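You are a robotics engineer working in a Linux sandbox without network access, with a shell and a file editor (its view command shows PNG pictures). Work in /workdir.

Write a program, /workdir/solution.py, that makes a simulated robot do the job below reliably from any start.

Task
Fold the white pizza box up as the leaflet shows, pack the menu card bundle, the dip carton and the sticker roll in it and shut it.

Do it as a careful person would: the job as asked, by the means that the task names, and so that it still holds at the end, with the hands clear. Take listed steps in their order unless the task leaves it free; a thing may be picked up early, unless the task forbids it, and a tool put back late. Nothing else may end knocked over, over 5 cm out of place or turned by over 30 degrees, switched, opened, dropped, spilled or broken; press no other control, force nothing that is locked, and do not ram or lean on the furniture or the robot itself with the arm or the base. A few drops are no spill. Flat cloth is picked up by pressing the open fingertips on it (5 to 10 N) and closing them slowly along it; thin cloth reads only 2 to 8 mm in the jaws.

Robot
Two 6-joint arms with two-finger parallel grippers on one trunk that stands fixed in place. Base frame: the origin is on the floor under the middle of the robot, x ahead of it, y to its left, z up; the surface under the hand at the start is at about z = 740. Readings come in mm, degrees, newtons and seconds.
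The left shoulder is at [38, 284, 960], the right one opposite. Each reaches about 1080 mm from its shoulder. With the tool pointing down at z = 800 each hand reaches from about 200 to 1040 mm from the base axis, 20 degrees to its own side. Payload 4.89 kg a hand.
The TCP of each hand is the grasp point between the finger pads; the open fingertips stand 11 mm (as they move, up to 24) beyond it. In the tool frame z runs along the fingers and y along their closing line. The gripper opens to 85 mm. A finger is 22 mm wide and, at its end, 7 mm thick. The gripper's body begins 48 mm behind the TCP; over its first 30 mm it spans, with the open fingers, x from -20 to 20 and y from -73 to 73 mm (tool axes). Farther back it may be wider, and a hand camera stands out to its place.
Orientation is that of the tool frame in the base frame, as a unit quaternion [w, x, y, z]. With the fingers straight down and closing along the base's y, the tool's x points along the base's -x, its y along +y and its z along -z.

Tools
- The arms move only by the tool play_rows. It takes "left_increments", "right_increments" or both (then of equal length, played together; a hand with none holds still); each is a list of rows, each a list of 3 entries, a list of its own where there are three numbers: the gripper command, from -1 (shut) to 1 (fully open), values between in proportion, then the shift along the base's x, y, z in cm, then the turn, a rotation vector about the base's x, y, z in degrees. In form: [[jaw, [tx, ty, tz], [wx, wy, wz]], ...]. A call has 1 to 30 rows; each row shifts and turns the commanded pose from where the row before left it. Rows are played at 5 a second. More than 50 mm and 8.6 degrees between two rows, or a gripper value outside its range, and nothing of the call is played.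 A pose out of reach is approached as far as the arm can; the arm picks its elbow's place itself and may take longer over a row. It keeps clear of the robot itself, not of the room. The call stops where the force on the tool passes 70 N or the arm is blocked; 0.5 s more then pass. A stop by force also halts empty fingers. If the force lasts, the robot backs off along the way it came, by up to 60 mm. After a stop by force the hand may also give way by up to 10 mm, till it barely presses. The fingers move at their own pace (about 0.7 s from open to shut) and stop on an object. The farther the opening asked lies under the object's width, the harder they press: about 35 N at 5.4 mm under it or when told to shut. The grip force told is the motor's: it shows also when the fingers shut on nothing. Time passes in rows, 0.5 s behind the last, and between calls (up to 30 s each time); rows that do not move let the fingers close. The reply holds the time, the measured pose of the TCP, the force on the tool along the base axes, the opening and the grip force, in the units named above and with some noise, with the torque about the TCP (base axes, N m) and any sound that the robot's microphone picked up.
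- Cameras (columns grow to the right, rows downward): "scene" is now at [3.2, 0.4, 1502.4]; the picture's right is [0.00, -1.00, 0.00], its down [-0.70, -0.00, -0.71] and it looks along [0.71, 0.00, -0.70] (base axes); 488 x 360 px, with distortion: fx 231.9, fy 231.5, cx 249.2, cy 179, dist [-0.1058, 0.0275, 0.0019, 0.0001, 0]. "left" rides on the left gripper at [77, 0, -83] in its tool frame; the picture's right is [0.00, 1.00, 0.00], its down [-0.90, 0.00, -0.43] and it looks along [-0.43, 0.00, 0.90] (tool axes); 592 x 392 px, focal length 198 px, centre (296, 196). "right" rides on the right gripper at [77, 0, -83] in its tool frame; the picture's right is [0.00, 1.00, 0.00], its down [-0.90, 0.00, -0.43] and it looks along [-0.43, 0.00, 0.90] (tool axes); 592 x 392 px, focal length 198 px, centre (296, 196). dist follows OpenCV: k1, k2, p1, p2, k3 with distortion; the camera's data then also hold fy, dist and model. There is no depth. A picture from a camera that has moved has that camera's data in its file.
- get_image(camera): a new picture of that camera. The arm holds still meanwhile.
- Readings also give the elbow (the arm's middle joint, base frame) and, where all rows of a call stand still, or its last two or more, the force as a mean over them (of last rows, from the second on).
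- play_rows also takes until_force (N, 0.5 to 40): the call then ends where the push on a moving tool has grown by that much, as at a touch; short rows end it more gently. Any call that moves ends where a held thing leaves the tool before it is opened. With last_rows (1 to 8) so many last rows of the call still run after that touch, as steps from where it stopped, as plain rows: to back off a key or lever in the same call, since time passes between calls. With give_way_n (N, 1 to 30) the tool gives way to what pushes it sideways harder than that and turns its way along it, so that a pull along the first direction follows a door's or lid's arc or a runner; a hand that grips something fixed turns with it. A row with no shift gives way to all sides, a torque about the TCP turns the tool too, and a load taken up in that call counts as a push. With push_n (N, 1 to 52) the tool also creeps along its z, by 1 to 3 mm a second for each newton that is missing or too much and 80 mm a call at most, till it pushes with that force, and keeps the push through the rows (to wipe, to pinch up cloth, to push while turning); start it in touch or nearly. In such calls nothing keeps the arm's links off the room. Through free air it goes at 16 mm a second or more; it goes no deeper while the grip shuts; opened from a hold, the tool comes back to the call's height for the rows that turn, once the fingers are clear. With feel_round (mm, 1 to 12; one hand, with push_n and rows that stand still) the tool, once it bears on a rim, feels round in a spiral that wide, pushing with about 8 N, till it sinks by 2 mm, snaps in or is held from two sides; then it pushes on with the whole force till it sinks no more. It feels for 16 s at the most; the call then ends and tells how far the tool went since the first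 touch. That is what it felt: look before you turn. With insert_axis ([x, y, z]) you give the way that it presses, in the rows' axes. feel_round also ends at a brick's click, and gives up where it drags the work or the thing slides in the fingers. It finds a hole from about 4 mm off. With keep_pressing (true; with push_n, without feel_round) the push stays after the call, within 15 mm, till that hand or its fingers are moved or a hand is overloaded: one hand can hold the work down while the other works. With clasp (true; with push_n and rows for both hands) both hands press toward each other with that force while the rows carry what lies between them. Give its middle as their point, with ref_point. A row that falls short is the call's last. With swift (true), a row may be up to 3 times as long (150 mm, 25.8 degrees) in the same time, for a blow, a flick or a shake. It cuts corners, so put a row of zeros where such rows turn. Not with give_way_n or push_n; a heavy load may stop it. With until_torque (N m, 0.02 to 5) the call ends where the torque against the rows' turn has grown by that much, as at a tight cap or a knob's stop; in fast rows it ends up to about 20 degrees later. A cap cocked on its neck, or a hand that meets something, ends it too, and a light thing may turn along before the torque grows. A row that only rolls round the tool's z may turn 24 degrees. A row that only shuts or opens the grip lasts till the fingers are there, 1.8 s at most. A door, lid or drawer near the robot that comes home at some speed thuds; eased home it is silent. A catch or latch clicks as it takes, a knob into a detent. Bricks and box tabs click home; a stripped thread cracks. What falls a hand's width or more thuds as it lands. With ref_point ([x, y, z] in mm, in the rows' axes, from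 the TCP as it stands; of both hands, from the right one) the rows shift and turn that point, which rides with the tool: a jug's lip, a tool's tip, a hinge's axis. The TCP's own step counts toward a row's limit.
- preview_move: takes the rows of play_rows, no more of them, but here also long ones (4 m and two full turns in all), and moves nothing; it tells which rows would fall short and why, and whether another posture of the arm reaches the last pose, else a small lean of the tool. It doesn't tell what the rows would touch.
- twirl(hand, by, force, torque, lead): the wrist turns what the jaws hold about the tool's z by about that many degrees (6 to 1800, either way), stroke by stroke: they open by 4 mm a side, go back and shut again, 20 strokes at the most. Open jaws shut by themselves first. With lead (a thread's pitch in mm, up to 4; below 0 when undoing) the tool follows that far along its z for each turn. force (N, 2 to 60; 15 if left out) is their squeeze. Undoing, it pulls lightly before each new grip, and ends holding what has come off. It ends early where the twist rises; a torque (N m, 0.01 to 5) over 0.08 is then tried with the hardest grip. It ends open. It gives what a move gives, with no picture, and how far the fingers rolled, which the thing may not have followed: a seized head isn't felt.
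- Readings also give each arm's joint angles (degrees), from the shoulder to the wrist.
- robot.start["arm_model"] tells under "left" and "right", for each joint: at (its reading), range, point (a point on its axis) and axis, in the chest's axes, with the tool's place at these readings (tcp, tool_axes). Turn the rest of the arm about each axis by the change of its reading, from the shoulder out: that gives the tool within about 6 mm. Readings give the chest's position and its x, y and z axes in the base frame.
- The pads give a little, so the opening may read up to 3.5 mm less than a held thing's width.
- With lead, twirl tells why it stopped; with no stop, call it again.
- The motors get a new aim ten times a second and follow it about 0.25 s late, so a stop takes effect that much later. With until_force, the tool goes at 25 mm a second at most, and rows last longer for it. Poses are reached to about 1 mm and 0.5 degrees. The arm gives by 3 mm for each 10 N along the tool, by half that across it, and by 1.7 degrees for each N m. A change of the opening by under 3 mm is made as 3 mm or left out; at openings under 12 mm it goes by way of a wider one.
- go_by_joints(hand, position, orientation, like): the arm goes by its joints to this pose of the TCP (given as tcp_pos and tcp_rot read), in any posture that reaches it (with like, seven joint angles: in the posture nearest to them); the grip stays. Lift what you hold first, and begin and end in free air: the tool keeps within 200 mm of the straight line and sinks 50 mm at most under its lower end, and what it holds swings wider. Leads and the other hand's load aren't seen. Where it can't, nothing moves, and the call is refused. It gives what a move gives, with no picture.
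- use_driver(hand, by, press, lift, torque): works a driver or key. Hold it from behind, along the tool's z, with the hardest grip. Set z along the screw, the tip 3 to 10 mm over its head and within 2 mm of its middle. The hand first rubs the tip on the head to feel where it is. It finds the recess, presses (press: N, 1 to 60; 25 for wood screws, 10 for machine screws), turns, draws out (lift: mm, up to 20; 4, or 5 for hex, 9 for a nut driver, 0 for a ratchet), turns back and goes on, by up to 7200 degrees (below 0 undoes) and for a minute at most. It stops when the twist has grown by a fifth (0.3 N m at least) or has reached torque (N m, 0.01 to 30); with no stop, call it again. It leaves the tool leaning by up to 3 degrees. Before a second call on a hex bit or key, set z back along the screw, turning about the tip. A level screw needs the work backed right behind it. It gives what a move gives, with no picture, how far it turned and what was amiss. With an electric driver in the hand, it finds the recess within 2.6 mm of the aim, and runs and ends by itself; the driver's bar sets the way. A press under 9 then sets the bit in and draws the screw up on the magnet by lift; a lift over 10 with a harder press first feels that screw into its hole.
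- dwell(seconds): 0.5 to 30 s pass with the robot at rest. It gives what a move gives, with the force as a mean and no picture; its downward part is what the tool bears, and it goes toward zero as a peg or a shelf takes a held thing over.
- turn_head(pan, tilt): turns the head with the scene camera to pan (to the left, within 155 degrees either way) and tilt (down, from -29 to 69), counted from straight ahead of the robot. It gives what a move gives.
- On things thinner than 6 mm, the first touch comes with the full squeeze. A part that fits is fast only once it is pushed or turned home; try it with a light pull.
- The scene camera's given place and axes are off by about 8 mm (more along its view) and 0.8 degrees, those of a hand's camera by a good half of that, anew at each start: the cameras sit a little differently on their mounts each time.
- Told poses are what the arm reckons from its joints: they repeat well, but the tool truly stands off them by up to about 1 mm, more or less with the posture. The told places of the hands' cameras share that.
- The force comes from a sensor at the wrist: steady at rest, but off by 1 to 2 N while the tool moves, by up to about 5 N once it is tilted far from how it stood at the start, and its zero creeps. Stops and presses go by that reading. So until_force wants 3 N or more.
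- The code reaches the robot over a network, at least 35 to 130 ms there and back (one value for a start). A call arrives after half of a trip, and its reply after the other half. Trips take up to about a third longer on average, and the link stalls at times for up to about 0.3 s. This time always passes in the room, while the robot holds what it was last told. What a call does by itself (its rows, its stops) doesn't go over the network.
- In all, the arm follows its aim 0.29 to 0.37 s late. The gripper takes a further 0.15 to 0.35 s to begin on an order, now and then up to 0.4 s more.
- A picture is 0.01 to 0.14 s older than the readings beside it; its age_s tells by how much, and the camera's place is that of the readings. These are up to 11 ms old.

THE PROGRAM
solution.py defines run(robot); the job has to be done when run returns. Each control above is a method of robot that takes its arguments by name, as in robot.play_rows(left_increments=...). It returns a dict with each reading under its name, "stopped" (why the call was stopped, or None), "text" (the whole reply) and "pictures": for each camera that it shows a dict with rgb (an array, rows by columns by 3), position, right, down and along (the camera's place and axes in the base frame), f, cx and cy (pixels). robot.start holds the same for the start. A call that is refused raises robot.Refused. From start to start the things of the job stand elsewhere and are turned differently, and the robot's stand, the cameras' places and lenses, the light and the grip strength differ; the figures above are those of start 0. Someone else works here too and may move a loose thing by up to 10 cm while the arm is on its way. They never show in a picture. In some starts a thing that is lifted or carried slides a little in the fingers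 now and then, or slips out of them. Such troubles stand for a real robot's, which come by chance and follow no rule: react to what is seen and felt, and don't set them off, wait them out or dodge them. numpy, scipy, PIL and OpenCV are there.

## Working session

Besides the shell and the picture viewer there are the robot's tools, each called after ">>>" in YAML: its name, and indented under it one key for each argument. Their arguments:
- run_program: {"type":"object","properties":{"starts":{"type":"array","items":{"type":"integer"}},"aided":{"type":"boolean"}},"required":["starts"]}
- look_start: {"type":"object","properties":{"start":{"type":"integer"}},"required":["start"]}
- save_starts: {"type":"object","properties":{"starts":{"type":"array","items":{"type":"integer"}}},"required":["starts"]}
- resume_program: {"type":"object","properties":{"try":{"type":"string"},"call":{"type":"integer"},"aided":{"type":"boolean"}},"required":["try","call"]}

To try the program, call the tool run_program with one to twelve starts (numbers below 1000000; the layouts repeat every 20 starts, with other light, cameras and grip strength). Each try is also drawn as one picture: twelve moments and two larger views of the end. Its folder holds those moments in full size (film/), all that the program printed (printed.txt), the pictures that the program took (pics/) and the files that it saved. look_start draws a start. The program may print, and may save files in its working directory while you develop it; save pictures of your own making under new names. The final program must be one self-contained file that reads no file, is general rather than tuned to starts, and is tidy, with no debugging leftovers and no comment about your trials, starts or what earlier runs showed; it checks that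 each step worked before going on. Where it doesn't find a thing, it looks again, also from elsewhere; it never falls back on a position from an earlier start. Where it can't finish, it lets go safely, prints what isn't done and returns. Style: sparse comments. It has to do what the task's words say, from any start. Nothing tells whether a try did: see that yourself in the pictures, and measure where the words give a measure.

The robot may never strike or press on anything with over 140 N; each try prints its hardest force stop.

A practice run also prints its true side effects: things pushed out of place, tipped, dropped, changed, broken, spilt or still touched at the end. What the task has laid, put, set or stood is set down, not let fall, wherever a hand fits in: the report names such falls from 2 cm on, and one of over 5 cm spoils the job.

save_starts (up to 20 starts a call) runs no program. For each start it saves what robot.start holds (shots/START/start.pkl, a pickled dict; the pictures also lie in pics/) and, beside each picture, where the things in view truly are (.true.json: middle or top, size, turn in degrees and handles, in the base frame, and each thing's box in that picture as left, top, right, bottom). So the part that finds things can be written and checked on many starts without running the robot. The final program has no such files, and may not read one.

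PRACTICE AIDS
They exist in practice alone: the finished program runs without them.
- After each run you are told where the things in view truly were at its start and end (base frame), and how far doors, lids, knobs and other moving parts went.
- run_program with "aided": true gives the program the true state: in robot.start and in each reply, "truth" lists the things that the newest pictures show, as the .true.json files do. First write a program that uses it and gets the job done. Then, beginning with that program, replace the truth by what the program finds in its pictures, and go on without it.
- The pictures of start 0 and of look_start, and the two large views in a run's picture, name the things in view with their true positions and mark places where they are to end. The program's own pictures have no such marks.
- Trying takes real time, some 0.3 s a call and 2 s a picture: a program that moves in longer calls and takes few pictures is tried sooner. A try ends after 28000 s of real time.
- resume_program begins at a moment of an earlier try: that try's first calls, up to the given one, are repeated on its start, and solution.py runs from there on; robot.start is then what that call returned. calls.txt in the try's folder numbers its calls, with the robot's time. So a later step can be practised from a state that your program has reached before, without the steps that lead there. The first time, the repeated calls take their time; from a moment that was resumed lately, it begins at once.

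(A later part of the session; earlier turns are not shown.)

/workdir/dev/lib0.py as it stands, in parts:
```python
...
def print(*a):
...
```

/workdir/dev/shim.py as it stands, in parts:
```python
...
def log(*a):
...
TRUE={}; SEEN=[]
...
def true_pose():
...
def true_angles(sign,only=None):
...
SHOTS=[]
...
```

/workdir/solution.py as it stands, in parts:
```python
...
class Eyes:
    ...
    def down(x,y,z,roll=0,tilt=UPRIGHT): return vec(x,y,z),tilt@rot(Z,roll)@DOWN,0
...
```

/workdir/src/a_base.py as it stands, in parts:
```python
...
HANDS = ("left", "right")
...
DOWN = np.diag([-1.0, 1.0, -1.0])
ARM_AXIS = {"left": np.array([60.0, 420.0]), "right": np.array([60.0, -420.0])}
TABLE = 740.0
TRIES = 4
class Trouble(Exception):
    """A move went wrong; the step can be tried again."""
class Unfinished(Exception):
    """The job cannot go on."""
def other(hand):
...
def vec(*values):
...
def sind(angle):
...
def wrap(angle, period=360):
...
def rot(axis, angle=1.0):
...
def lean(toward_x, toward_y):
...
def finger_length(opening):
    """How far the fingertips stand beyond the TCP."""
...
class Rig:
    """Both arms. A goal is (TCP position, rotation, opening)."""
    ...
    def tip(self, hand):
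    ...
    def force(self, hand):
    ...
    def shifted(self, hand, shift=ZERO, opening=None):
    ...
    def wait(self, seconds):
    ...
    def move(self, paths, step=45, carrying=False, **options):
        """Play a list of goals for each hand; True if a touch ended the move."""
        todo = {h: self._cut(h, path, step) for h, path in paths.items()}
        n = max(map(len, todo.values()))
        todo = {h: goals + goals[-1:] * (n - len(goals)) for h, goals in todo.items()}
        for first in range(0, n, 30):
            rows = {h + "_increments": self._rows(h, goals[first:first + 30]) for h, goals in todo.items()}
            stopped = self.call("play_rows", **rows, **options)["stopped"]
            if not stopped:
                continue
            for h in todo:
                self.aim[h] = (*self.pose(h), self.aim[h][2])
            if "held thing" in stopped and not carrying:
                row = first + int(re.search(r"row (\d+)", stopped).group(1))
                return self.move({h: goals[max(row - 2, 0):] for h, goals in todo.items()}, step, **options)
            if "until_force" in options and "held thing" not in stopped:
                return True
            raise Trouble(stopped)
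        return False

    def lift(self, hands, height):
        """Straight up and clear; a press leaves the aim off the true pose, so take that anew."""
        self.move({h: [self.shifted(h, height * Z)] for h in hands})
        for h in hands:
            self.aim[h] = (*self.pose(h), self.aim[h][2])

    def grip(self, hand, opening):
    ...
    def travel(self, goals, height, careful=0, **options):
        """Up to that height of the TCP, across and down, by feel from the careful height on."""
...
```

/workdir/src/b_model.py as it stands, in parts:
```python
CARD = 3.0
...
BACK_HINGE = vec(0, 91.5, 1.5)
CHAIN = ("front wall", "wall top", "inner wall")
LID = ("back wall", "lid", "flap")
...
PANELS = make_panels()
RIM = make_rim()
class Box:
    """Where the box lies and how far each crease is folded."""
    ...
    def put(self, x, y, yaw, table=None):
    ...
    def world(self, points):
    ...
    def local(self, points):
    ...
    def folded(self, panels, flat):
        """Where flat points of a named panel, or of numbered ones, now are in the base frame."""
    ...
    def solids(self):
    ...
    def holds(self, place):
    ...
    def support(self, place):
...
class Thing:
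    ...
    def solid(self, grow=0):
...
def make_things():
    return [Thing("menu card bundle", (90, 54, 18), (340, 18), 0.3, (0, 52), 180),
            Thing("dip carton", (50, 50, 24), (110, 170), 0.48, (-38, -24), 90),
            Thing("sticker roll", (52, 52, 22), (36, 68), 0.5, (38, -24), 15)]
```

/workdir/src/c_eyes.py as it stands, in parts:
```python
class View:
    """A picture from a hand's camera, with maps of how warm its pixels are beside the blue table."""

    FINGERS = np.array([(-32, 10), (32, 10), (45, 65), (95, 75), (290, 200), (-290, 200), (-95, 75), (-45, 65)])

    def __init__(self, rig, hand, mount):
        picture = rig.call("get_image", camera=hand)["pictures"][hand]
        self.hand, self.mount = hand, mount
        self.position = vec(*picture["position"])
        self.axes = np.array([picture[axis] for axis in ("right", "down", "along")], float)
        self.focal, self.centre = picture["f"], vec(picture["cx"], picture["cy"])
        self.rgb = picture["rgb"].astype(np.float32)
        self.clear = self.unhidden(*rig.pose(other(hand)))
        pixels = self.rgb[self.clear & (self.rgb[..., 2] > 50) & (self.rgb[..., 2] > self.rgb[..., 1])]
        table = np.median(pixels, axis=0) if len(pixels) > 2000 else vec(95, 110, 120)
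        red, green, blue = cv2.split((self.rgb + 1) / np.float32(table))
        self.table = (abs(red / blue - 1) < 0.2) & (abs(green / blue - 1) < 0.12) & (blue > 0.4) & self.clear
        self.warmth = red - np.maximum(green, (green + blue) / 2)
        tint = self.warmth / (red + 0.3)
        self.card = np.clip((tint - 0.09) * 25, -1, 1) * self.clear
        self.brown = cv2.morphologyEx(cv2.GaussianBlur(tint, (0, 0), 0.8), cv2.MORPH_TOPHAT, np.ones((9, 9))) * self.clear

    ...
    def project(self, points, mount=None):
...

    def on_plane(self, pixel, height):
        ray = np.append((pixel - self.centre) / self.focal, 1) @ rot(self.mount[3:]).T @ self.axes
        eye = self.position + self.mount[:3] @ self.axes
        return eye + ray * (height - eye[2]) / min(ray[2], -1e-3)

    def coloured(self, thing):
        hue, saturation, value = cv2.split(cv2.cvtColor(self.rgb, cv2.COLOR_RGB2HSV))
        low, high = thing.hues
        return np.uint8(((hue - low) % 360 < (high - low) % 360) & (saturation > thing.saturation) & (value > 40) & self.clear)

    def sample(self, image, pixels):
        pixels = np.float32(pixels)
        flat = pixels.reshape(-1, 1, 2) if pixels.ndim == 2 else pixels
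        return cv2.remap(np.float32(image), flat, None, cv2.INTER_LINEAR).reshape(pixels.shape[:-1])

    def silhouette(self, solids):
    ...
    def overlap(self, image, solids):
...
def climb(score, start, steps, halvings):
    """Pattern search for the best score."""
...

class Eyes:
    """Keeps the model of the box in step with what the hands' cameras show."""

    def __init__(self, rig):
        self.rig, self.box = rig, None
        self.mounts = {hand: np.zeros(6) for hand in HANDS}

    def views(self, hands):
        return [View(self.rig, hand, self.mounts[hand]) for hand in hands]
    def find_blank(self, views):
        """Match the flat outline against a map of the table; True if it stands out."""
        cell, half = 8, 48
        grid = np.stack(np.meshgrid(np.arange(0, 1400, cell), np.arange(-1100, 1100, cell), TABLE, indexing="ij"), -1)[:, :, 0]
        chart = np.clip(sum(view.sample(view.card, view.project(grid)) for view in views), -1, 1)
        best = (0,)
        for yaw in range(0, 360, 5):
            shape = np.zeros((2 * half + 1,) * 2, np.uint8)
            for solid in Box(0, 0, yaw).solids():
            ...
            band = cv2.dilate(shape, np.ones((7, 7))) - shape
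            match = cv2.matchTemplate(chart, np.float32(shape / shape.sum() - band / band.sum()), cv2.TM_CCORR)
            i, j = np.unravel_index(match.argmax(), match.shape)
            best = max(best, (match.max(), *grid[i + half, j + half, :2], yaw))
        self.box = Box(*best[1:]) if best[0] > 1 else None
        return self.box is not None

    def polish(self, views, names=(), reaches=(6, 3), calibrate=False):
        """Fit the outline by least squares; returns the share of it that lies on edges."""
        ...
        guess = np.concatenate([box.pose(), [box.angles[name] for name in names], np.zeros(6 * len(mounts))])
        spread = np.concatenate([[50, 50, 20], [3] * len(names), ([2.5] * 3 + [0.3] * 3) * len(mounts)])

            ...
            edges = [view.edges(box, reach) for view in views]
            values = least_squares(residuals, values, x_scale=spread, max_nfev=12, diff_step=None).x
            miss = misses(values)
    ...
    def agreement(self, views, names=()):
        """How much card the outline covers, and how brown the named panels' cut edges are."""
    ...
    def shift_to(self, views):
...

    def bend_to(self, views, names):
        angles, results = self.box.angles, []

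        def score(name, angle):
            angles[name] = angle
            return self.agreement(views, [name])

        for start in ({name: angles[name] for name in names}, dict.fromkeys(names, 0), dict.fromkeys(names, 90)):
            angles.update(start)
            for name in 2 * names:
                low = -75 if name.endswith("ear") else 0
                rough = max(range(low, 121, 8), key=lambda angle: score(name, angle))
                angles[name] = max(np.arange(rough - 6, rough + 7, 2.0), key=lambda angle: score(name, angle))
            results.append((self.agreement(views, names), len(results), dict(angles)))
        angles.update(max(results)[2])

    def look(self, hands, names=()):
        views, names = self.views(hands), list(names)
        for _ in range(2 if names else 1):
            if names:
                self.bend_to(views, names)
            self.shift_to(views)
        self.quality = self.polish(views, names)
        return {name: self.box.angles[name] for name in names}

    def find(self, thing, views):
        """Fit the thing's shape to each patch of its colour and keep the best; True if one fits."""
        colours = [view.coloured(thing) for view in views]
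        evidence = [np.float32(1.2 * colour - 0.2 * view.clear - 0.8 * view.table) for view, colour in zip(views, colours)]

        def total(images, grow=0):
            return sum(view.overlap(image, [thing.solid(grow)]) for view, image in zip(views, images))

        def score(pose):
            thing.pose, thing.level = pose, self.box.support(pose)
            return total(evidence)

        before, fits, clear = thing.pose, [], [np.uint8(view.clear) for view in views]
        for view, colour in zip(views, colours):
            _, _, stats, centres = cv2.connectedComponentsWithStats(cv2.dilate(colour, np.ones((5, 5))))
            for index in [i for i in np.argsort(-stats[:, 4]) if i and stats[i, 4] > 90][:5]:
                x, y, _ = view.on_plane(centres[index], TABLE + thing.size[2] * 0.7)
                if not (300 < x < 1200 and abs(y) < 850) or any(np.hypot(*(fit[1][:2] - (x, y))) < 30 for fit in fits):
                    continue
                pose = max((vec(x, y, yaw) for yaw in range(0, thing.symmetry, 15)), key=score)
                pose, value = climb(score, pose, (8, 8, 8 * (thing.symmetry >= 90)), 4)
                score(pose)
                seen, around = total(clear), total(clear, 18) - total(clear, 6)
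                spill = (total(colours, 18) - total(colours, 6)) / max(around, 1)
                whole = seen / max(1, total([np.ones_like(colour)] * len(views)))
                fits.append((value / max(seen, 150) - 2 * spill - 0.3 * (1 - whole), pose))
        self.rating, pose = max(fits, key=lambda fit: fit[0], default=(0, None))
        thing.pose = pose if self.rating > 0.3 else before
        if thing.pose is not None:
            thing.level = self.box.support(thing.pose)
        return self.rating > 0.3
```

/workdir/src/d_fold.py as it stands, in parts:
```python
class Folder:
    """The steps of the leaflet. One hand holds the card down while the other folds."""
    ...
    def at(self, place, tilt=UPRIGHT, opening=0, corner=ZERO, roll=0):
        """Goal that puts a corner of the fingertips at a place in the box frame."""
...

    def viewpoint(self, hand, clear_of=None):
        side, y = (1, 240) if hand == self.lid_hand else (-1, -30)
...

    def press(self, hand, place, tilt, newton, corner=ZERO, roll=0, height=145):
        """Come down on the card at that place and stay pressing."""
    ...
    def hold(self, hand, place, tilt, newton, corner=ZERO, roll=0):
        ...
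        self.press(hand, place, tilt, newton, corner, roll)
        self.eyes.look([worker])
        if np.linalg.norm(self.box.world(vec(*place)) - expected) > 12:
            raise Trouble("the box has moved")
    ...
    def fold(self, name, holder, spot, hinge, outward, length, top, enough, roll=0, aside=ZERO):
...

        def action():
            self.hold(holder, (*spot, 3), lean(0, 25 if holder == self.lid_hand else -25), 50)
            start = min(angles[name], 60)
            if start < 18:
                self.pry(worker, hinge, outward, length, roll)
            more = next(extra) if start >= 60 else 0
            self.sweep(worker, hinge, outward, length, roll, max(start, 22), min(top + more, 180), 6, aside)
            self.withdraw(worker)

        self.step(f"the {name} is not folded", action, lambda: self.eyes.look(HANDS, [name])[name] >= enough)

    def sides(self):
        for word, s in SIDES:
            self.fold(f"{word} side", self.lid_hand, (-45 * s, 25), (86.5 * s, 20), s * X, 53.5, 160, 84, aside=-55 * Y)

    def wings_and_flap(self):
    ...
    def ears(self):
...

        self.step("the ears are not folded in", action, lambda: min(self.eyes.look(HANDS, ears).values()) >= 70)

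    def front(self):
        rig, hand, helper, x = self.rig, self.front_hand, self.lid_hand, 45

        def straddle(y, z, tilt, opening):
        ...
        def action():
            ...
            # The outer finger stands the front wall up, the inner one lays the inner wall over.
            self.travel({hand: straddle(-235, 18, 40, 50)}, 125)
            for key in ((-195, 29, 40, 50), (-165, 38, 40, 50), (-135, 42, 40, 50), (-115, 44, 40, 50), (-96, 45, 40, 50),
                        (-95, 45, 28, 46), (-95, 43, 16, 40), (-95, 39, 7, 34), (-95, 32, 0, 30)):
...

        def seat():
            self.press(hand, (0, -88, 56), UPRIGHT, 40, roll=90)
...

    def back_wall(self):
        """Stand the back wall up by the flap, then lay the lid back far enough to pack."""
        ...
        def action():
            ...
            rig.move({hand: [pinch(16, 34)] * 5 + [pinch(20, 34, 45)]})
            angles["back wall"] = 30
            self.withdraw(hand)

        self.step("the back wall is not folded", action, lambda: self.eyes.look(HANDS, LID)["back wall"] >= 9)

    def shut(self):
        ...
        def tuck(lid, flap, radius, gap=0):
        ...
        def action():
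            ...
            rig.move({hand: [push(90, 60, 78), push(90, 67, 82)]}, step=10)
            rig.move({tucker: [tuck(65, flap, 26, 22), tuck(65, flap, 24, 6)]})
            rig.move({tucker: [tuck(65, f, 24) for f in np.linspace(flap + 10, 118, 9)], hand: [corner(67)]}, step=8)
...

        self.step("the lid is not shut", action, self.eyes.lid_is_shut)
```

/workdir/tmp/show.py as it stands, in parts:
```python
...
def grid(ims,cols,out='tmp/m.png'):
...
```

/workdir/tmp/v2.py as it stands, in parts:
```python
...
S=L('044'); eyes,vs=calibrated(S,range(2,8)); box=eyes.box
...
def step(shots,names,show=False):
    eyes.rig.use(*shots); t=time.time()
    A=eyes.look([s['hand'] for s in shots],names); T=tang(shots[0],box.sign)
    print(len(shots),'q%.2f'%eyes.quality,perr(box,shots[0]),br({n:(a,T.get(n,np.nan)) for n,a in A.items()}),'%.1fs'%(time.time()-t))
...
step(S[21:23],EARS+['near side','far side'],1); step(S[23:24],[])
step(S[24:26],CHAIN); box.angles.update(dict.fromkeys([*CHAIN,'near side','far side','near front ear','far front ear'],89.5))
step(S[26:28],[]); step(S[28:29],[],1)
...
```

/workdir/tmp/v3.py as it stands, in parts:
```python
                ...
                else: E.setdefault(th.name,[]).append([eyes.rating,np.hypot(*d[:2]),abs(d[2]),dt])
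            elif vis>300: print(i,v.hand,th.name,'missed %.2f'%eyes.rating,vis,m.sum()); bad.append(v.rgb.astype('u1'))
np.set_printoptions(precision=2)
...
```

View /workdir/tmp/m.png

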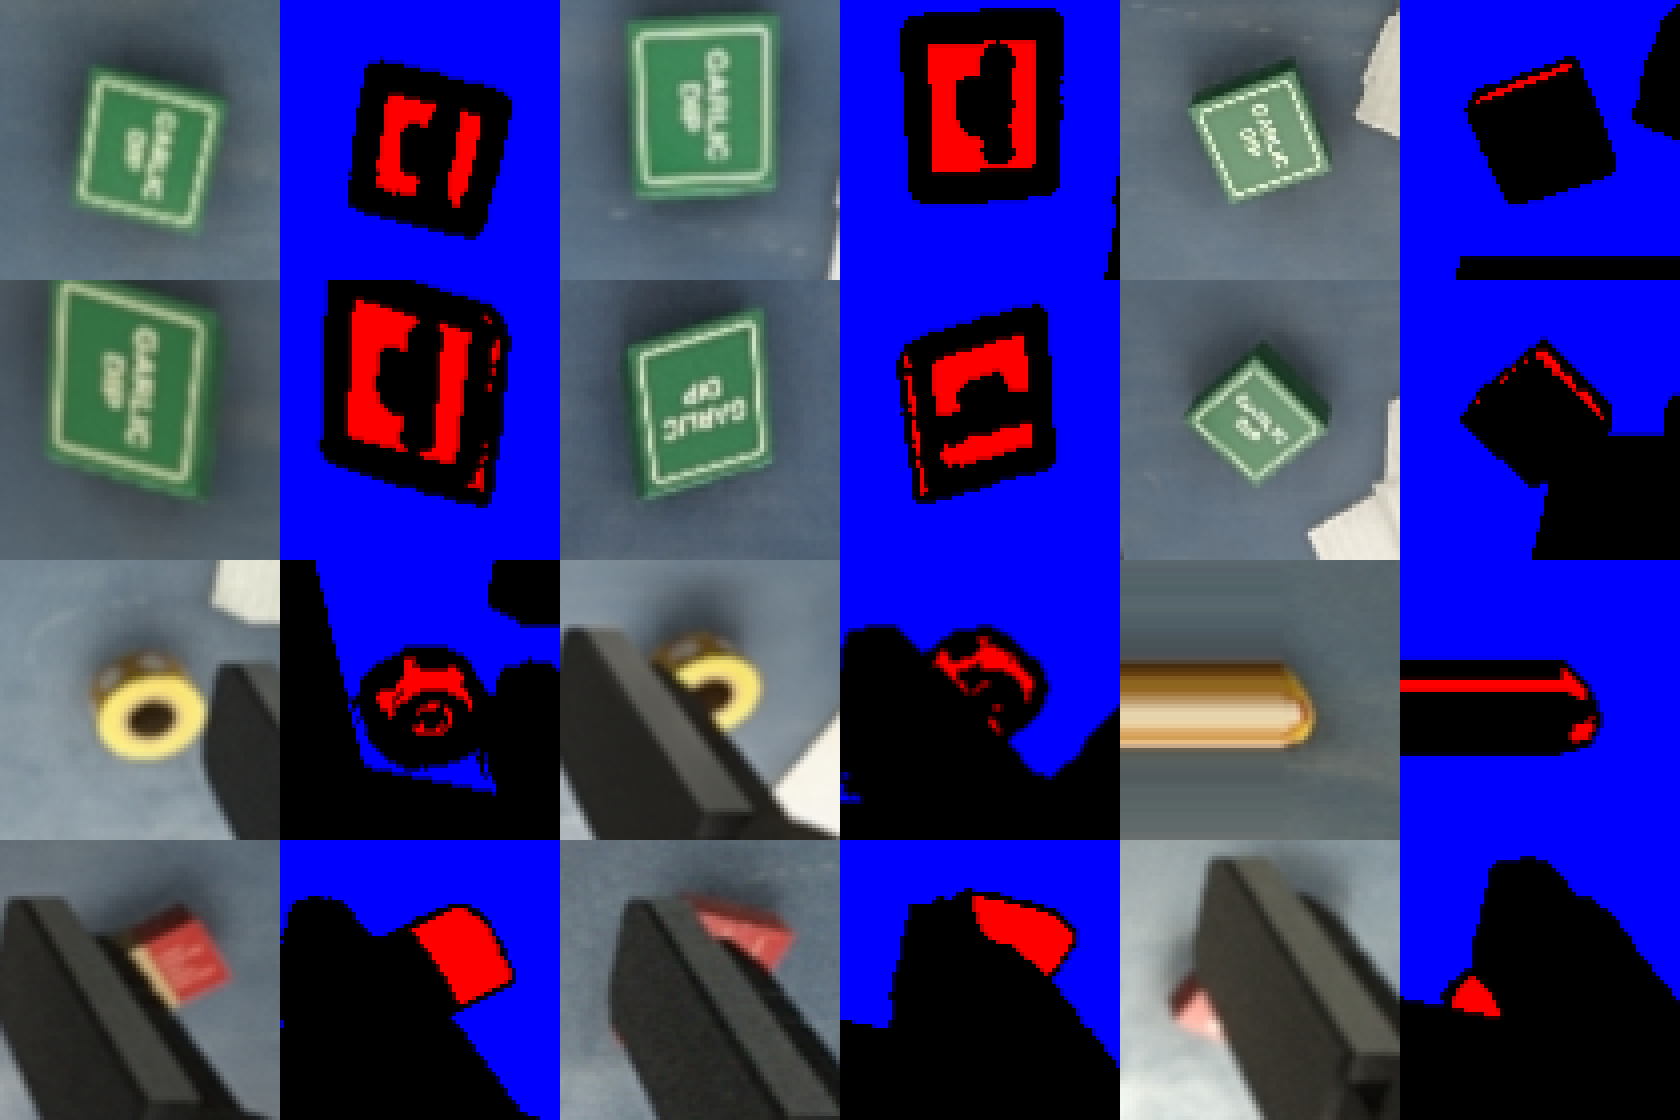

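```bash
cd /workdir && python - <<'E'
s=open('/workdir/src/c_eyes.py').read()
i=s.index('    def on_plane'); j=s.index('    def sample(')
s=s[:i]+'''    def coloured(self, thing):
        hue, saturation, value = cv2.split(cv2.cvtColor(self.balanced, cv2.COLOR_RGB2HSV))
        low, high = thing.hues
        return np.uint8(((hue - low) % 360 < (high - low) % 360) & (saturation > thing.saturation) & (value > 28) & self.clear)

'''+s[j:]
s=s.replace('''        table = np.median(pixels, axis=0) if len(pixels) > 2000 else vec(95, 110, 120)
        red, green, blue = cv2.split((self.rgb + 1) / np.float32(table))
''','''        relative = (self.rgb + 1) / np.float32(np.median(pixels, axis=0) if len(pixels) > 2000 else self.BLUE)
        self.balanced = relative * self.BLUE
        red, green, blue = cv2.split(relative)
''')
s=s.replace('''    FINGERS = ''','''    BLUE = np.float32([92, 108, 125])
    FINGERS = ''')
i=s.index('    def find(self, thing')
s=s[:i]+'''    def find(self, thing, views):
        """Fit the thing's shape to the likeliest patches of its colour; True if one fits."""
        colours = [view.coloured(thing) for view in views]
        evidence = [np.float32(1.2 * colour - 0.2 * view.clear - 0.8 * view.table) for view, colour in zip(views, colours)]
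        ground = [np.uint8(view.table | (view.silhouette(self.box.solids()) > colour) & view.clear)
                  for view, colour in zip(views, colours)]
        clear = [np.uint8(view.clear) for view in views]

        def total(images, grow=0):
            return sum(view.overlap(image, [thing.solid(grow)]) for view, image in zip(views, images))

        def score(pose):
            thing.pose, thing.level = pose, self.box.support(pose)
            return total(evidence)

        patches = chart(views, colours, 0.7 * thing.size[2]) / np.maximum(chart(views, clear, 0.7 * thing.size[2]), 1)
        peaks = cv2.blur(patches, (7, 7)) - 2 * cv2.blur(patches, (19, 19))
        best = (0, thing.pose)
        for _ in range(3):
            x, y, _ = GRID.reshape(-1, 3)[peaks.argmax()]
            peaks[np.hypot(GRID[..., 0] - x, GRID[..., 1] - y) < 60] = -1
            pose = max((vec(x, y, yaw) for yaw in range(0, thing.symmetry, 15)), key=score)
            pose, _ = climb(score, pose, (8, 8, 8 * (thing.symmetry >= 90)), 4)
            fill = score(pose) / max(total(clear), 250)
            alone = (total(ground, 16) - total(ground, 6)) / max(total(clear, 16) - total(clear, 6), 1)
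            if fill > 0.25 and alone > 0.55 and fill + alone > best[0]:
                best = (fill + alone, pose)
        thing.pose = best[1]
        if best[0]:
            score(thing.pose)
        self.rating = best[0]
        return best[0] > 0


'''
s=s.replace('''class Eyes:''','''def chart(views, images, height=0):
    """The sum of these maps of the pictures, laid out on the table's grid."""
    return sum(view.sample(image, view.project(GRID + height * Z)) for view, image in zip(views, images))


class Eyes:''')
i=s.index('        cell, half = 8, 48'); j=s.index('        best = (0,)')
s=s[:i]+'''        card, half = np.clip(chart(views, [view.card for view in views]), -1, 1), 48
'''+s[j:]
s=s.replace('/ cell)','/ CELL)').replace('matchTemplate(chart,','matchTemplate(card,').replace('*grid[i + half','*GRID[i + half')
s='''CELL = 8
GRID = np.stack(np.meshgrid(np.arange(0, 1400, CELL), np.arange(-1100, 1100, CELL), TABLE, indexing="ij"), -1)[:, :, 0]


'''+s
open('/workdir/src/c_eyes.py','w').write(s)
s=open('/workdir/src/b_model.py').read()
s=s.replace("(340, 18), 0.3,","(335, 18), 0.25,").replace("(110, 170), 0.48","(85, 172), 0.18").replace("(36, 68), 0.5,","(33, 70), 0.36,")
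open('/workdir/src/b_model.py','w').write(s)
E
sed -i 's/elif vis>300/elif vis>300 and (m*(v.rgb.max(2)<70)).sum()<0.3*vis/' tmp/v3.py; python tmp/v3.py
```

```text
0 left dip carton WRONG [-17.   31.5  -9. ] 1.79 1050
6 right menu card bundle WRONG [-10.   -1.5  17.5] 1.32 161
6 left dip carton missed 0.00 420 420
9 left dip carton WRONG [  2.  -24.5 -18. ] 1.87 736
9 left sticker roll missed 0.00 490 490
22 right menu card bundle WRONG [ 21.  -2. -74.] 1.80 284
31 left sticker roll missed 0.00 371 371
39 right menu card bundle WRONG [29.  3. 78.] 1.69 136
menu card bundle 42 [1.18 1.4  1.72 1.87] [ 0.    2.57  6.76 17.  ] [0. 0. 1. 4.] [0.05 0.05 0.06 0.07]
sticker roll 60 [0.96 1.45 1.67 1.85] [ 0.71  2.06  5.7  19.03] [0. 0. 0. 0.] [0.05 0.06 0.07 0.1 ]
dip carton 47 [1.67 1.73 1.87 1.95] [ 1.    2.13  6.04 23.35] [0. 0. 1. 8.] [0.05 0.05 0.06 0.09]
```

```bash
cd /workdir && python - <<'E'
s=open('/workdir/src/c_eyes.py').read()
i=s.index('    def bend_to'); j=s.index('    def find(self, thing')
s=s[:i]+'''    def bend_to(self, views, names):
        angles, results = self.box.angles, []

        def score(name, angle):
            angles[name] = angle
            return self.agreement(views, [name])

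        for start in ({name: angles[name] for name in names}, dict.fromkeys(names, 0), dict.fromkeys(names, 90)):
            angles.update(start)
            for name in 2 * names:
                low = -75 if name.endswith("ear") else -8
                rough = max(range(low, 121, 8), key=lambda angle: score(name, angle))
                angles[name] = max(np.arange(rough - 6, rough + 7, 2.0), key=lambda angle: score(name, angle))
            results.append((self.agreement(views, names), len(results), dict(angles)))
        angles.update(max(results)[2])

    def look(self, hands, names=()):
        """Measure the box's place and the named creases anew; True if the model fits."""
        views, names = self.views(hands), list(names)
        for _ in range(3):
            if names:
                self.bend_to(views, names)
            self.shift_to(views)
            self.quality = self.polish(views, names)
            if self.quality > 0.8:
                break
        return self.quality > 0.55

'''+s[j:]
s=s.replace("reaches=(6, 3), calibrate","reaches=(6, 4, 3), calibrate").replace("[3] * len(names), ([2.5] * 3 + [0.3] * 3)","[8] * len(names), [3, 3, 5, 0.4, 0.4, 0.4]").replace(", diff_step=None","")
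open('/workdir/src/c_eyes.py','w').write(s)
s=open('/workdir/tmp/v2.py').read()
s=s.replace("A=eyes.look([s['hand'] for s in shots],names);","eyes.look([s['hand'] for s in shots],names); A={n:box.angles[n] for n in names};").replace("step(S[24:26],CHAIN)","step(S[24:26],[*CHAIN,'near side','far side'])")
open('/workdir/tmp/v2.py','w').write(s)
E
python tmp/v2.py | grep -v '^1 q'
```

```text
found True [-0.6 -1.2 -1.1] 0.19937634468078613
calib 0.98 [ 0.2 -0.3  0.1] [-1.8  1.3 12.  -0.1  0.4  0.1] [ 1.9  0.7 -1.9 -0.2 -0.2 -0.4] 0.786658763885498
2 q0.94 [ 0.2 -0.4  0.2]  0.1s
2 q0.95 [ 0.4 -0.3  0.2]  0.1s
2 q0.93 [ 0.3 -0.3  0.2] ns90(90) nfe-31(-32) nbe-31(-32) 0.7s
2 q0.93 [ 0.1 -0.   0.2] fs86(86) ffe-14(-14) fbe-13(-14) 0.7s
2 q0.92 [ 0.2 -0.2  0.1] nfe92(88) nbe85(88) ffe81(81) fbe79(82) ns83(83) fs84(84) 1.3s
2 q0.97 [ 0.2 -0.4  0.1] fw90(90) wt54(90) iw20(89) ns89(89) fs89(89) 0.9s
2 q0.98 [-0.4 -0.2  0.2]  0.1s
2 q0.96 [-0.4 -0.1  0.1] nw101(100) 0.2s
2 q0.95 [-0.2 -0.2  0. ] fw99(101) 0.3s
2 q0.93 [-0.5 -0.2  0.1] f55(55) 0.2s
2 q0.93 [-0.   0.5  0.5] bw1(-0) l4(7) f48(55) 0.6s
2 q0.93 [-0.2 -0.   0. ] bw8(-0) l24(29) f55(50) 0.6s
2 q0.96 [-0.4 -0.   0.1] bw10(7) l25(30) f47(43) 0.6s
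2 q0.95 [-0.  -0.2  0.2] bw7(7) l29(30) f43(43) 0.5s
2 q0.94 [-0.2 -0.2  0.5] bw19(18) l-5(-3) f55(55) 0.6s
2 q0.87 [-0.3  0.1  0.1] bw86(88) l90(92) f66(88) 0.6s
```

```bash
cd /workdir && python - <<'E'
s=open('/workdir/src/d_fold.py').read()
def rep(a,b):
    global s
    assert s.count(a)==1,a
    s=s.replace(a,b)
i=s.index('    def viewpoint'); j=s.index('    def press(')
s=s[:i]+'''    def viewpoint(self, hand, clear_of=None, height=190):
        side, y = (1, 240) if hand == self.lid_hand else (-1, -30)
        if clear_of is not None:
            y = side * max(side * y, side * clear_of + 140)
        return self.at((35, y, max(height, self.box.height() + 45 * (side > 0))), lean(6, 10 * side))

    def withdraw(self, first):
        for hand in (first, other(first)):
            self.rig.lift([hand], 40)
            beside = self.box.local(self.rig.tip(other(hand)))[1]
            self.travel({hand: self.viewpoint(hand, beside)}, max(145, self.box.height() + 60))

    def inspect(self, names=(), height=190):
        """Look at the box with both hands; if it is not as expected, again from higher up."""
        for height, names in ((height, names), (290, names), (330, list(PANELS)[1:])):
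            self.travel({h: self.viewpoint(h, height=height) for h in HANDS}, self.box.height() + 70)
            if self.eyes.look(HANDS, names):
                return
        raise Unfinished("the box cannot be made out")

    def step(self, what, action, names, done, height=190):
        for _ in range(TRIES):
            try:
                action()
            except Trouble:
                self.rig.lift(HANDS, 70)
            self.inspect(names, height)
            if done():
                return
        raise Unfinished(what)

'''+s[j:]
rep('''        self.eyes.look([worker])
        if np.linalg.norm(self.box.world(vec(*place)) - expected) > 12:''','''        if not self.eyes.look([worker]) or np.linalg.norm(self.box.world(vec(*place)) - expected) > 12:''')
rep('''        self.step(f"the {name} is not folded", action, lambda: self.eyes.look(HANDS, [name])[name] >= enough)''',
'''        ears = [ear for ear, (parent, _) in PANELS.items() if parent == name]
        self.step(f"the {name} is not folded", action, [name, *ears], lambda: angles[name] >= enough)''')
rep('''action, lambda: min(self.eyes.look(HANDS, ears).values()) >= 70)''','''action, [*ears, *WALLS], lambda: min(angles[name] for name in ears) >= 70)''')
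rep('''        rig, hand, helper, x = self.rig, self.front_hand, self.lid_hand, 45
''','''        rig, hand, helper, angles, x = self.rig, self.front_hand, self.lid_hand, self.box.angles, 45
''')
rep('''        def action():
            self.hold(helper, (0, 50, 3), lean(0, 25), 48)
            if self.box.angles["front wall"] < 20:
                if self.box.angles["inner wall"] < 12:''','''        def roll_in():
            self.hold(helper, (0, 50, 3), lean(0, 25), 48)
            if angles["front wall"] < 20:
                if angles["wall top"] + angles["inner wall"] < 15:''')
rep('''straddle(-235, 18, 40, 50)}, 125)
            for key in ((-195, 29, 40, 50), (-165''','''straddle(-200, 28, 40, 50)}, 125)
            for key in ((-165''')
i=s.index('        def seat():'); j=s.index('    def back_wall')
s=s[:i]+'''        def action():
            nonlocal seated
            if angles["front wall"] < 86:
                return roll_in()
            self.press(hand, (0, -88, 56), UPRIGHT, 40, roll=90)
            rig.wait(1)
            self.withdraw(hand)
            seated = True

        rig.clicks, seated = 0, False
        self.step("the inner wall's tabs have not clicked home", action, [*CHAIN, *WALLS],
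                  lambda: angles["front wall"] >= 86 and (rig.clicks >= 2 or seated))
        angles.update(dict.fromkeys([*CHAIN, "near front ear", "far front ear"], 90))

'''+s[j:]
rep('''action, lambda: self.eyes.look(HANDS, LID)["back wall"] >= 9)''','''action, LID, lambda: angles["back wall"] >= 9)''')
rep('''            angles["back wall"] = 30
''','''            angles["back wall"] = 22
''')
rep('''        self.step("the lid is not shut", action, self.eyes.lid_is_shut)''','''        self.step("the lid is not shut", action, LID,
                  lambda: angles["back wall"] >= 80 and angles["back wall"] + angles["lid"] >= 173, height=250)''')
rep('''[tuck(65, flap, 26, 22), tuck(65, flap, 24, 6)]''','''[tuck(65, flap, 58, 20)] * (flap < 40) + [tuck(65, flap, 26, 22), tuck(65, flap, 24, 6)]''')
open('/workdir/src/d_fold.py','w').write(s.rstrip('\n')+'\n\n\n')
s=open('/workdir/src/b_model.py').read()
rep('''CHAIN = (''','''WALLS = ("near side", "far side")
CHAIN = (''')
open('/workdir/src/b_model.py','w').write(s)
E
cat > src/e_pack.py <<'E'
def cells(points):
    index = np.int32(np.round((points[..., :2] - GRID[0, 0, :2]) / CELL))
    return np.clip(index, 0, np.array(GRID.shape[:2]) - 1)


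def area(shapes):
    """Mask on the table's grid of what lies under these convex shapes."""
    mask = np.zeros(GRID.shape[:2], np.uint8)
    for shape in shapes:
        cv2.fillConvexPoly(mask, cv2.convexHull(cells(shape)[:, ::-1].copy()), 1)
    return mask > 0


def distances(mask):
    return CELL * cv2.distanceTransform(np.uint8(~mask), cv2.DIST_L2, 5)


def least(values, points):
    return values[tuple(cells(points).T)].min()


class Packer:
    """Finds the blank and the things, makes room for the folding, and packs."""

    OVERVIEWS = ((600, 300), (790, 430), (520, 170), (600, 540))
    # What the blank and the fingers take up of the table during the folding.
    ZONE = np.array([(side * x, y, 0) for side in (-1, 1) for x, y in (
        (30, -233), (88, -207), (145, -152), (170, 20), (157, 250), (130, 298), (70, 365), (30, 393))], float)

    def __init__(self, rig):
        self.rig, self.eyes, self.things = rig, Eyes(rig), make_things()
        self.box = self.folder = self.edge = self.fixed = None

    def overview(self, x, y, height=360, middle=0, roll=0, tilt=0):
        self.rig.travel({hand: (vec(x, middle + side * y, TABLE + height), lean(0, side * tilt) @ rot(Z, side * roll) @ DOWN, 0)
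                         for hand, side in zip(HANDS, (1, -1))}, TABLE + height)
        return self.eyes.views(HANDS)

    def survey(self):
        """Find the blank, and by it how the cameras sit on their mounts; then chart the table."""
        eyes = self.eyes
        for place in self.OVERVIEWS:
            views = self.overview(*place)
            if not eyes.find_blank(views):
                continue
            x, y, _ = eyes.box.world(vec(0, 80, 0))
            for height, roll in ((220, 75), (220, -75), (300, 0)):
                views += self.overview(min(x, 740), 170, height, np.clip(y, -150, 150), roll, 10)
            if eyes.polish(views, reaches=(14, 10, 6, 3, 3), calibrate=True) > 0.8:
                break
        else:
            raise Unfinished("the box's blank is not found")
        self.box, self.folder = eyes.box, Folder(self.rig, eyes)
        views += self.overview(*self.OVERVIEWS[1])
        for thing in self.things:
            if not eyes.find(thing, views):
                self.search(thing)
        free = cv2.morphologyEx(np.uint8(chart(views, [view.table for view in views]) > 0.5), cv2.MORPH_OPEN, np.ones((3, 3)))
        _, labels, stats, _ = cv2.connectedComponentsWithStats(free)
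        tops = np.isin(labels, np.flatnonzero(stats[:, 4] > 600)) & (free > 0)
        self.edge = np.percentile(GRID[tops.argmax(axis=0), 0, 0][tops.any(axis=0) & (abs(GRID[0, :, 1]) < 500)], 25)
        loose = distances(area(self.box.solids() + [thing.solid() for thing in self.things])) < 26
        taken = (chart(views, [view.clear for view in views]) > 0.5) & (free == 0) & ~loose & (GRID[..., 0] > self.edge + 20)
        self.fixed = distances(cv2.morphologyEx(np.uint8(taken), cv2.MORPH_OPEN, np.ones((4, 4))) > 0)

    def search(self, thing):
        if not any(self.eyes.find(thing, self.overview(*place)) for place in self.OVERVIEWS):
            raise Unfinished(f"the {thing.name} is not found")

    def needed(self, target):
        """What the blank covers on its way to the target, and the folding there."""
        now, outline = self.box.pose(), np.vstack([outline for _, outline in PANELS.values()])
        way = [Box(*now + k * (target - now)).world(outline * (0.98, 0.98, 1)) for k in (0.25, 0.5, 0.75)]
        return distances(area(way + [Box(*target).world(self.ZONE)]))

    def working_place(self):
        """A pose of the blank, square to the robot and in reach of both hands, with the most room."""
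        x0, y0, yaw = self.box.pose()
        nearest = self.edge + 115
        targets = [vec(x, y, yaw - wrap(yaw, 180)) for y in range(-130, 131, 10)
                   for x in np.unique(np.clip(x0 + vec(-50, -30, -10, 15, 40), nearest, max(nearest, 715)))]

        def merit(target):
            gaps = self.needed(target)
            room = min(least(gaps, thing.solid()) for thing in self.things)
            return (3 * min(self.fixed[gaps == 0].min(), 50) + min(room, 28) * (room > 12)
                    - 0.02 * abs(target[1] + 70 * self.box.sign) - 0.03 * abs(target[0] - min(self.edge + 165, 690)))

        return max(targets, key=merit)

    def set_aside(self, thing, gaps):
        for _ in range(TRIES):
            if least(gaps, thing.solid()) > 12:
                return
            radius = np.linalg.norm(thing.size[:2]) / 2
            others = distances(area(self.box.solids() + [t.solid() for t in self.things if t is not thing]))
            good = (np.minimum(np.minimum(gaps + 10, others), self.fixed - 20) > radius + 35) & (GRID[..., 0] > self.edge + radius + 30)
            spots = GRID[good & (GRID[..., 0] < 860) & (abs(GRID[..., 1]) < 600)]
            if not len(spots):
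                break
            spot = spots[np.linalg.norm(spots[:, :2] - thing.pose[:2], axis=1).argmin()]
            self.bring(thing, spot)
        if least(gaps, thing.solid()) <= 4:
            raise Unfinished(f"the {thing.name} lies in the way")

    def drag(self, target):
        """Slide the blank under one fingertip of each hand."""
        rig, box, folder = self.rig, self.box, self.folder
        now, spots = box.pose(), {}
        for hand, y, tilt in ((folder.front_hand, -70, -15), (folder.lid_hand, 260, 15)):
            spots[hand] = (vec(np.clip(1.3 * (self.edge + 50 - box.world(y * Y)[0]), 0, 65), y, CARD), lean(0, tilt))

        def goal(hand, share, up):
            box.put(*now + share * (target - now))
            place = folder.at(spots[hand][0] + up * Z, spots[hand][1])
            box.put(*now)
            return place

        press = dict(push_n=10, insert_axis=[0, 0, -1])
        folder.travel({h: goal(h, 0, 12) for h in HANDS})
        rig.move({h: [goal(h, 0, -8)] for h in HANDS}, until_force=3)
        rig.move({h: [rig.shifted(h)] * 4 for h in HANDS}, **press)
        rig.reckon(HANDS)
        sunk = {h: rig.pose(h)[0][2] - goal(h, 0, 0)[0][2] for h in HANDS}
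        if max(map(abs, sunk.values())) > 9:
            raise Trouble("the blank is not under the hands")
        count = int(max(np.hypot(*(target - now)[:2]) / 12, abs(target - now)[2] / 2.5)) + 3
        rig.move({h: [goal(h, share, sunk[h]) for share in np.linspace(0, 1.08, count)[1:]] for h in HANDS}, **press)
        rig.reckon(HANDS)
        rig.lift(HANDS, 35)
        box.put(*target)

    def arrange(self):
        """Lay the blank where both hands can fold it, with nothing in their way."""
        def placed():
            off = target - self.box.pose()
            return np.hypot(*off[:2]) < 10 and abs(off[2]) < 2.5

        def action():
            for thing in self.things:
                self.set_aside(thing, self.needed(target))
            self.folder.inspect()
            if not placed():
                self.drag(target)

        target = self.working_place()
        self.folder.step("the blank does not lie where it can be folded", action, (), placed)

    def obstacles(self, thing):
        return np.vstack([self.box.folded(*RIM[:2])] + [t.solid() for t in self.things if t is not thing])

    def grasp(self, thing, hand):
        """The best TCP position and rotation to take the thing by its width, and their merit."""
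        width, obstacles = thing.size[1], self.obstacles(thing)
        parts = np.array([(x, side * y, z) for side in (-1, 1) for x in (-10, 10)
                          for y, z in ((width / 2 + 18, 10), (width / 2 + 24, -10), (70, -45))]
                         + [(x, y, -85) for x in (-54, 60, 97) for y in (-20, 20)])
        options = []
        for roll in [thing.pose[2] + k * thing.symmetry for k in range(-36, 37) if abs(thing.pose[2] + k * thing.symmetry) < 112]:
            for tilt in (0, 8, 16, 24):
                R = rot(Z, roll) @ lean(-tilt, 0) @ DOWN
                p = vec(*thing.pose[:2], thing.level + thing.size[2] - 15 + 11 * sind(tilt)) - finger_length(width) * R[:, 2]
                body = p + parts @ R.T
                room = min(np.linalg.norm(body[:, None] - obstacles, axis=2).min(), least(self.fixed, body), 22)
                reach = np.linalg.norm((p - 265 * R[:, 2])[:2] - ARM_AXIS[hand])
                options.append((room - 0.03 * abs(roll) - 0.2 * tilt - max(0, reach - 885), len(options), p, R, roll))
        return max(options)[2:]

    def take(self, thing, hand):
        """Close in on the thing, look again from just above it and pick it up."""
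        rig, width = self.rig, thing.size[1]
        for _ in range(TRIES):
            p, R, _ = self.grasp(thing, hand)
            before = thing.pose
            self.folder.travel({hand: (p + 70 * Z, R, 85)}, self.box.height() + 60)
            if not self.eyes.find(thing, self.eyes.views([hand])):
                raise Trouble("the thing is gone")
            if np.hypot(*(thing.pose - before)[:2]) < 12:
                break
        p, R, roll = self.grasp(thing, hand)
        rig.move({hand: [(p + 70 * Z, R, width + 24), (p + 36 * Z, R, width + 24)]}, step=20)
        if rig.move({hand: [(p, R, width + 24)]}, until_force=4):
            raise Trouble("a finger has come down on something")
        rig.grip(hand, width - 3)
        if abs(rig.reading[hand + "_width"] - width) > 6 or rig.reading[hand + "_finger_force"] < 3:
            rig.grip(hand, width + 24)
            raise Trouble("the thing is not in the jaws")
        return roll

    def carry(self, thing, hand, spot, turn):
        """Bear the held thing just over whatever lies on its way and set it down."""
        rig = self.rig
        (p, R, w), start, obstacles = rig.aim[hand], vec(*thing.pose[:2], thing.level), self.obstacles(thing)
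        shares = np.linspace(0, 1, int(max(np.linalg.norm(spot - start) / 20, abs(turn) / 8)) + 2)
        way = start + shares[:, None] * (spot - start)
        for point in way:
            near = np.linalg.norm(obstacles[:, :2] - point[:2], axis=1) < np.linalg.norm(thing.size[:2]) / 2 + 36
            point[2] = obstacles[near, 2].max(initial=point[2]) + 14

        def goal(point, share):
            return point + rot(Z, share * turn) @ (p - start), rot(Z, share * turn) @ R, w

        rig.move({hand: [goal(vec(*start[:2], way[0, 2]), 0), *map(goal, way, shares), goal(spot + 45 * Z if way[-1, 2] > spot[2] + 45 else way[-1], 1)]},
                 step=25, carrying=True)
        rig.move({hand: [goal(spot + 6 * Z, 1)]}, carrying=True, until_force=4) or \
            rig.move({hand: [goal(spot - 2 * Z, 1)]}, step=2, carrying=True, until_force=3)
        rig.grip(hand, thing.size[1] + 8)
        thing.pose, thing.level = vec(*spot[:2], thing.pose[2] + turn), spot[2]

    def bring(self, thing, spot, yaw=None):
        """One try at moving the thing; it is looked for afterward, wherever it has got to."""
        rig, folder = self.rig, self.folder
        hand = min(HANDS, key=lambda h: np.linalg.norm(thing.pose[:2] - ARM_AXIS[h]))
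        idle, side = other(hand), 1 if hand == folder.lid_hand else -1
        beside = side * min(side * self.box.local(vec(*place[:2], 0))[1] for place in (thing.pose, spot))
        folder.travel({idle: folder.viewpoint(idle, beside - 110 * side)}, self.box.height() + 70)
        try:
            roll = self.take(thing, hand)
            self.carry(thing, hand, spot, 0 if yaw is None else wrap(yaw, 180) - roll)
        except Trouble:
            pass
        rig.lift([hand], 75)
        folder.inspect()
        if not self.eyes.find(thing, self.eyes.views(HANDS)):
            self.search(thing)

    def packed(self, thing):
        """Inside, and clear of where the wings and the flap come down."""
        x, y, _ = self.box.local(thing.solid()).T
        return abs(x).max() < 71 and y.min() > -68 and y.max() < 86

    def pack(self):
        for _ in range(TRIES):
            for thing in self.things:
                if not self.packed(thing):
                    self.bring(thing, self.box.world(thing.slot), self.box.yaw)
            views = self.eyes.views(HANDS)
            if all([self.eyes.find(thing, views) and self.packed(thing) for thing in self.things]):
                return
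        raise Unfinished("not all three things are in the box")


def run(robot):
    rig = Rig(robot)
    packer = Packer(rig)
    try:
        packer.survey()
        packer.arrange()
        folder = packer.folder
        for step in (folder.sides, folder.ears, folder.front, folder.wings_and_flap, folder.back_wall, packer.pack, folder.shut):
            step()
        print("The box is folded, packed and shut.")
    except (Unfinished, Trouble, robot.Refused) as reason:
        print(f"Not done: {reason}.")
E
python - <<'E'
s=open('/workdir/src/a_base.py').read()
a='''    def lift(self, hands, height):
        """Straight up and clear; a press leaves the aim off the true pose, so take that anew."""
        self.move({h: [self.shifted(h, height * Z)] for h in hands})
        for h in hands:
            self.aim[h] = (*self.pose(h), self.aim[h][2])
'''
b='''    def reckon(self, hands):
        """A stop or a press leaves the aim off the true pose, so take that anew."""
        for h in hands:
            self.aim[h] = (*self.pose(h), self.aim[h][2])

    def lift(self, hands, height):
        self.move({h: [self.shifted(h, height * Z)] for h in hands})
        self.reckon(hands)
'''
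assert a in s; s=s.replace(a,b)
a='''            for h in todo:
                self.aim[h] = (*self.pose(h), self.aim[h][2])
'''
assert a in s; s=s.replace(a,'            self.reckon(todo)\n')
open('/workdir/src/a_base.py','w').write(s)
E
cat > dev/watch.py <<'E'
# logs what the program sees against the truth (when aided), and records the pictures
import time
_View=View.__init__
def _vinit(s,rig,hand,mount):
    got={}
    class R:
        pose=rig.pose
        def call(_,c,**k): got['r']=rig.call(c,**k); return got['r']
    _View(s,R(),hand,mount); p=dict(got['r']['pictures'][hand]); p['png']=cv2.imencode('.png',p.pop('rgb'))[1]
    try: pose=true_pose()
    except Exception: pose=None
    SHOTS.append(dict(tag='',hand=hand,pic=p,poses={h:(*rig.pose(h),rig.reading[h+'_width']) for h in HANDS},truth=pickle.loads(pickle.dumps(TRUE)),seen=list(SEEN),t=rig.reading['t'],pose=pose,mount=mount.copy()))
    with open('shots.pkl','ab') as f: pickle.dump(SHOTS[-1],f)
View.__init__=_vinit
def short(n): return ''.join(w[0] for w in n.split()) if ' ' in n else n
_look=Eyes.look
def look(s,hands,names=()):
    r=_look(s,hands,names); T=true_angles(s.box.sign); d=''
    if SHOTS[-1]['pose'] is not None: d=s.box.pose()-SHOTS[-1]['pose']; d[2]=wrap(d[2])
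    if len(hands)>1 or s.quality<0.8 or (len(d) and abs(d).max()>1.5):
        log('look#%d t%d q%.2f'%(len(SHOTS)-len(hands),s.rig.reading['t'],s.quality),s.box.pose().round(),d,*['%s%.0f'%(short(n),s.box.angles[n])+('(%.0f)'%T[n] if n in T else '') for n in names])
    return r
Eyes.look=look
_find=Eyes.find
def find(s,th,views):
    r=_find(s,th,views); d=''
    if r and th.name in SEEN:
        t=TRUE[th.name]; d=th.pose-[*t['centre'][:2],t['yaw']]; d[2]=wrap(d[2],th.symmetry)*(th.symmetry>20)
    log(' find#%d'%(len(SHOTS)-1),th.name.split()[0],len(views),'%.2f'%s.rating,(s.box.local(vec(*th.pose[:2],0))[:2].round() if s.box.holds(th.pose) else th.pose.round()) if r else None,d)
    return r
Eyes.find=find
_wp=Packer.working_place
def wp(s):
    r=_wp(s); g=s.needed(r); log('blank',s.box.pose(),'edge',s.edge,'target',r,'room',[int(least(g,t.solid())) for t in s.things],int(s.fixed[g==0].min()),*s.eyes.mounts.values()); return r
Packer.working_place=wp
_grip=Rig.grip
def grip(s,h,w):
    _grip(s,h,w)
    if w>40: log('  grip',h,w,s.reading[h+'_width'],s.reading[h+'_finger_force'],'z%.1f'%(s.tip(h)[2]-740),s.force(h))
Rig.grip=grip
Unfinished.__init__=lambda s,*a: (log('UNFINISHED',*a),Exception.__init__(s,*a))[1]
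E
cat > dev/build <<'E'
#!/bin/bash
# dev/build [extra files]: final parts, then dev logging if any file is given ("-" = logging only)
cd /workdir; cat src/a_base.py src/b_model.py src/c_eyes.py src/d_fold.py src/e_pack.py > solution.py
if [ $# -gt 0 ]; then cat dev/shim.py dev/watch.py >> solution.py; for f in "$@"; do [ "$f" != - ] && cat $f >> solution.py; done; fi
python -c "import ast;ast.parse(open('solution.py').read())"; wc -l solution.py
E
chmod +x dev/build; cat > dev/t2.py <<'E'
def run(robot):
    rig=Rig(robot); P=Packer(rig); P.survey(); P.arrange()
    im=np.dstack([np.clip(P.fixed*2,0,255),area([t.solid() for t in P.things])*255,area(P.box.solids())*255]).astype('u1')[::-1,::-1]
    cv2.imwrite('map.png',im)
E
dev/build dev/t2.py
```

```text
1176 solution.py
```

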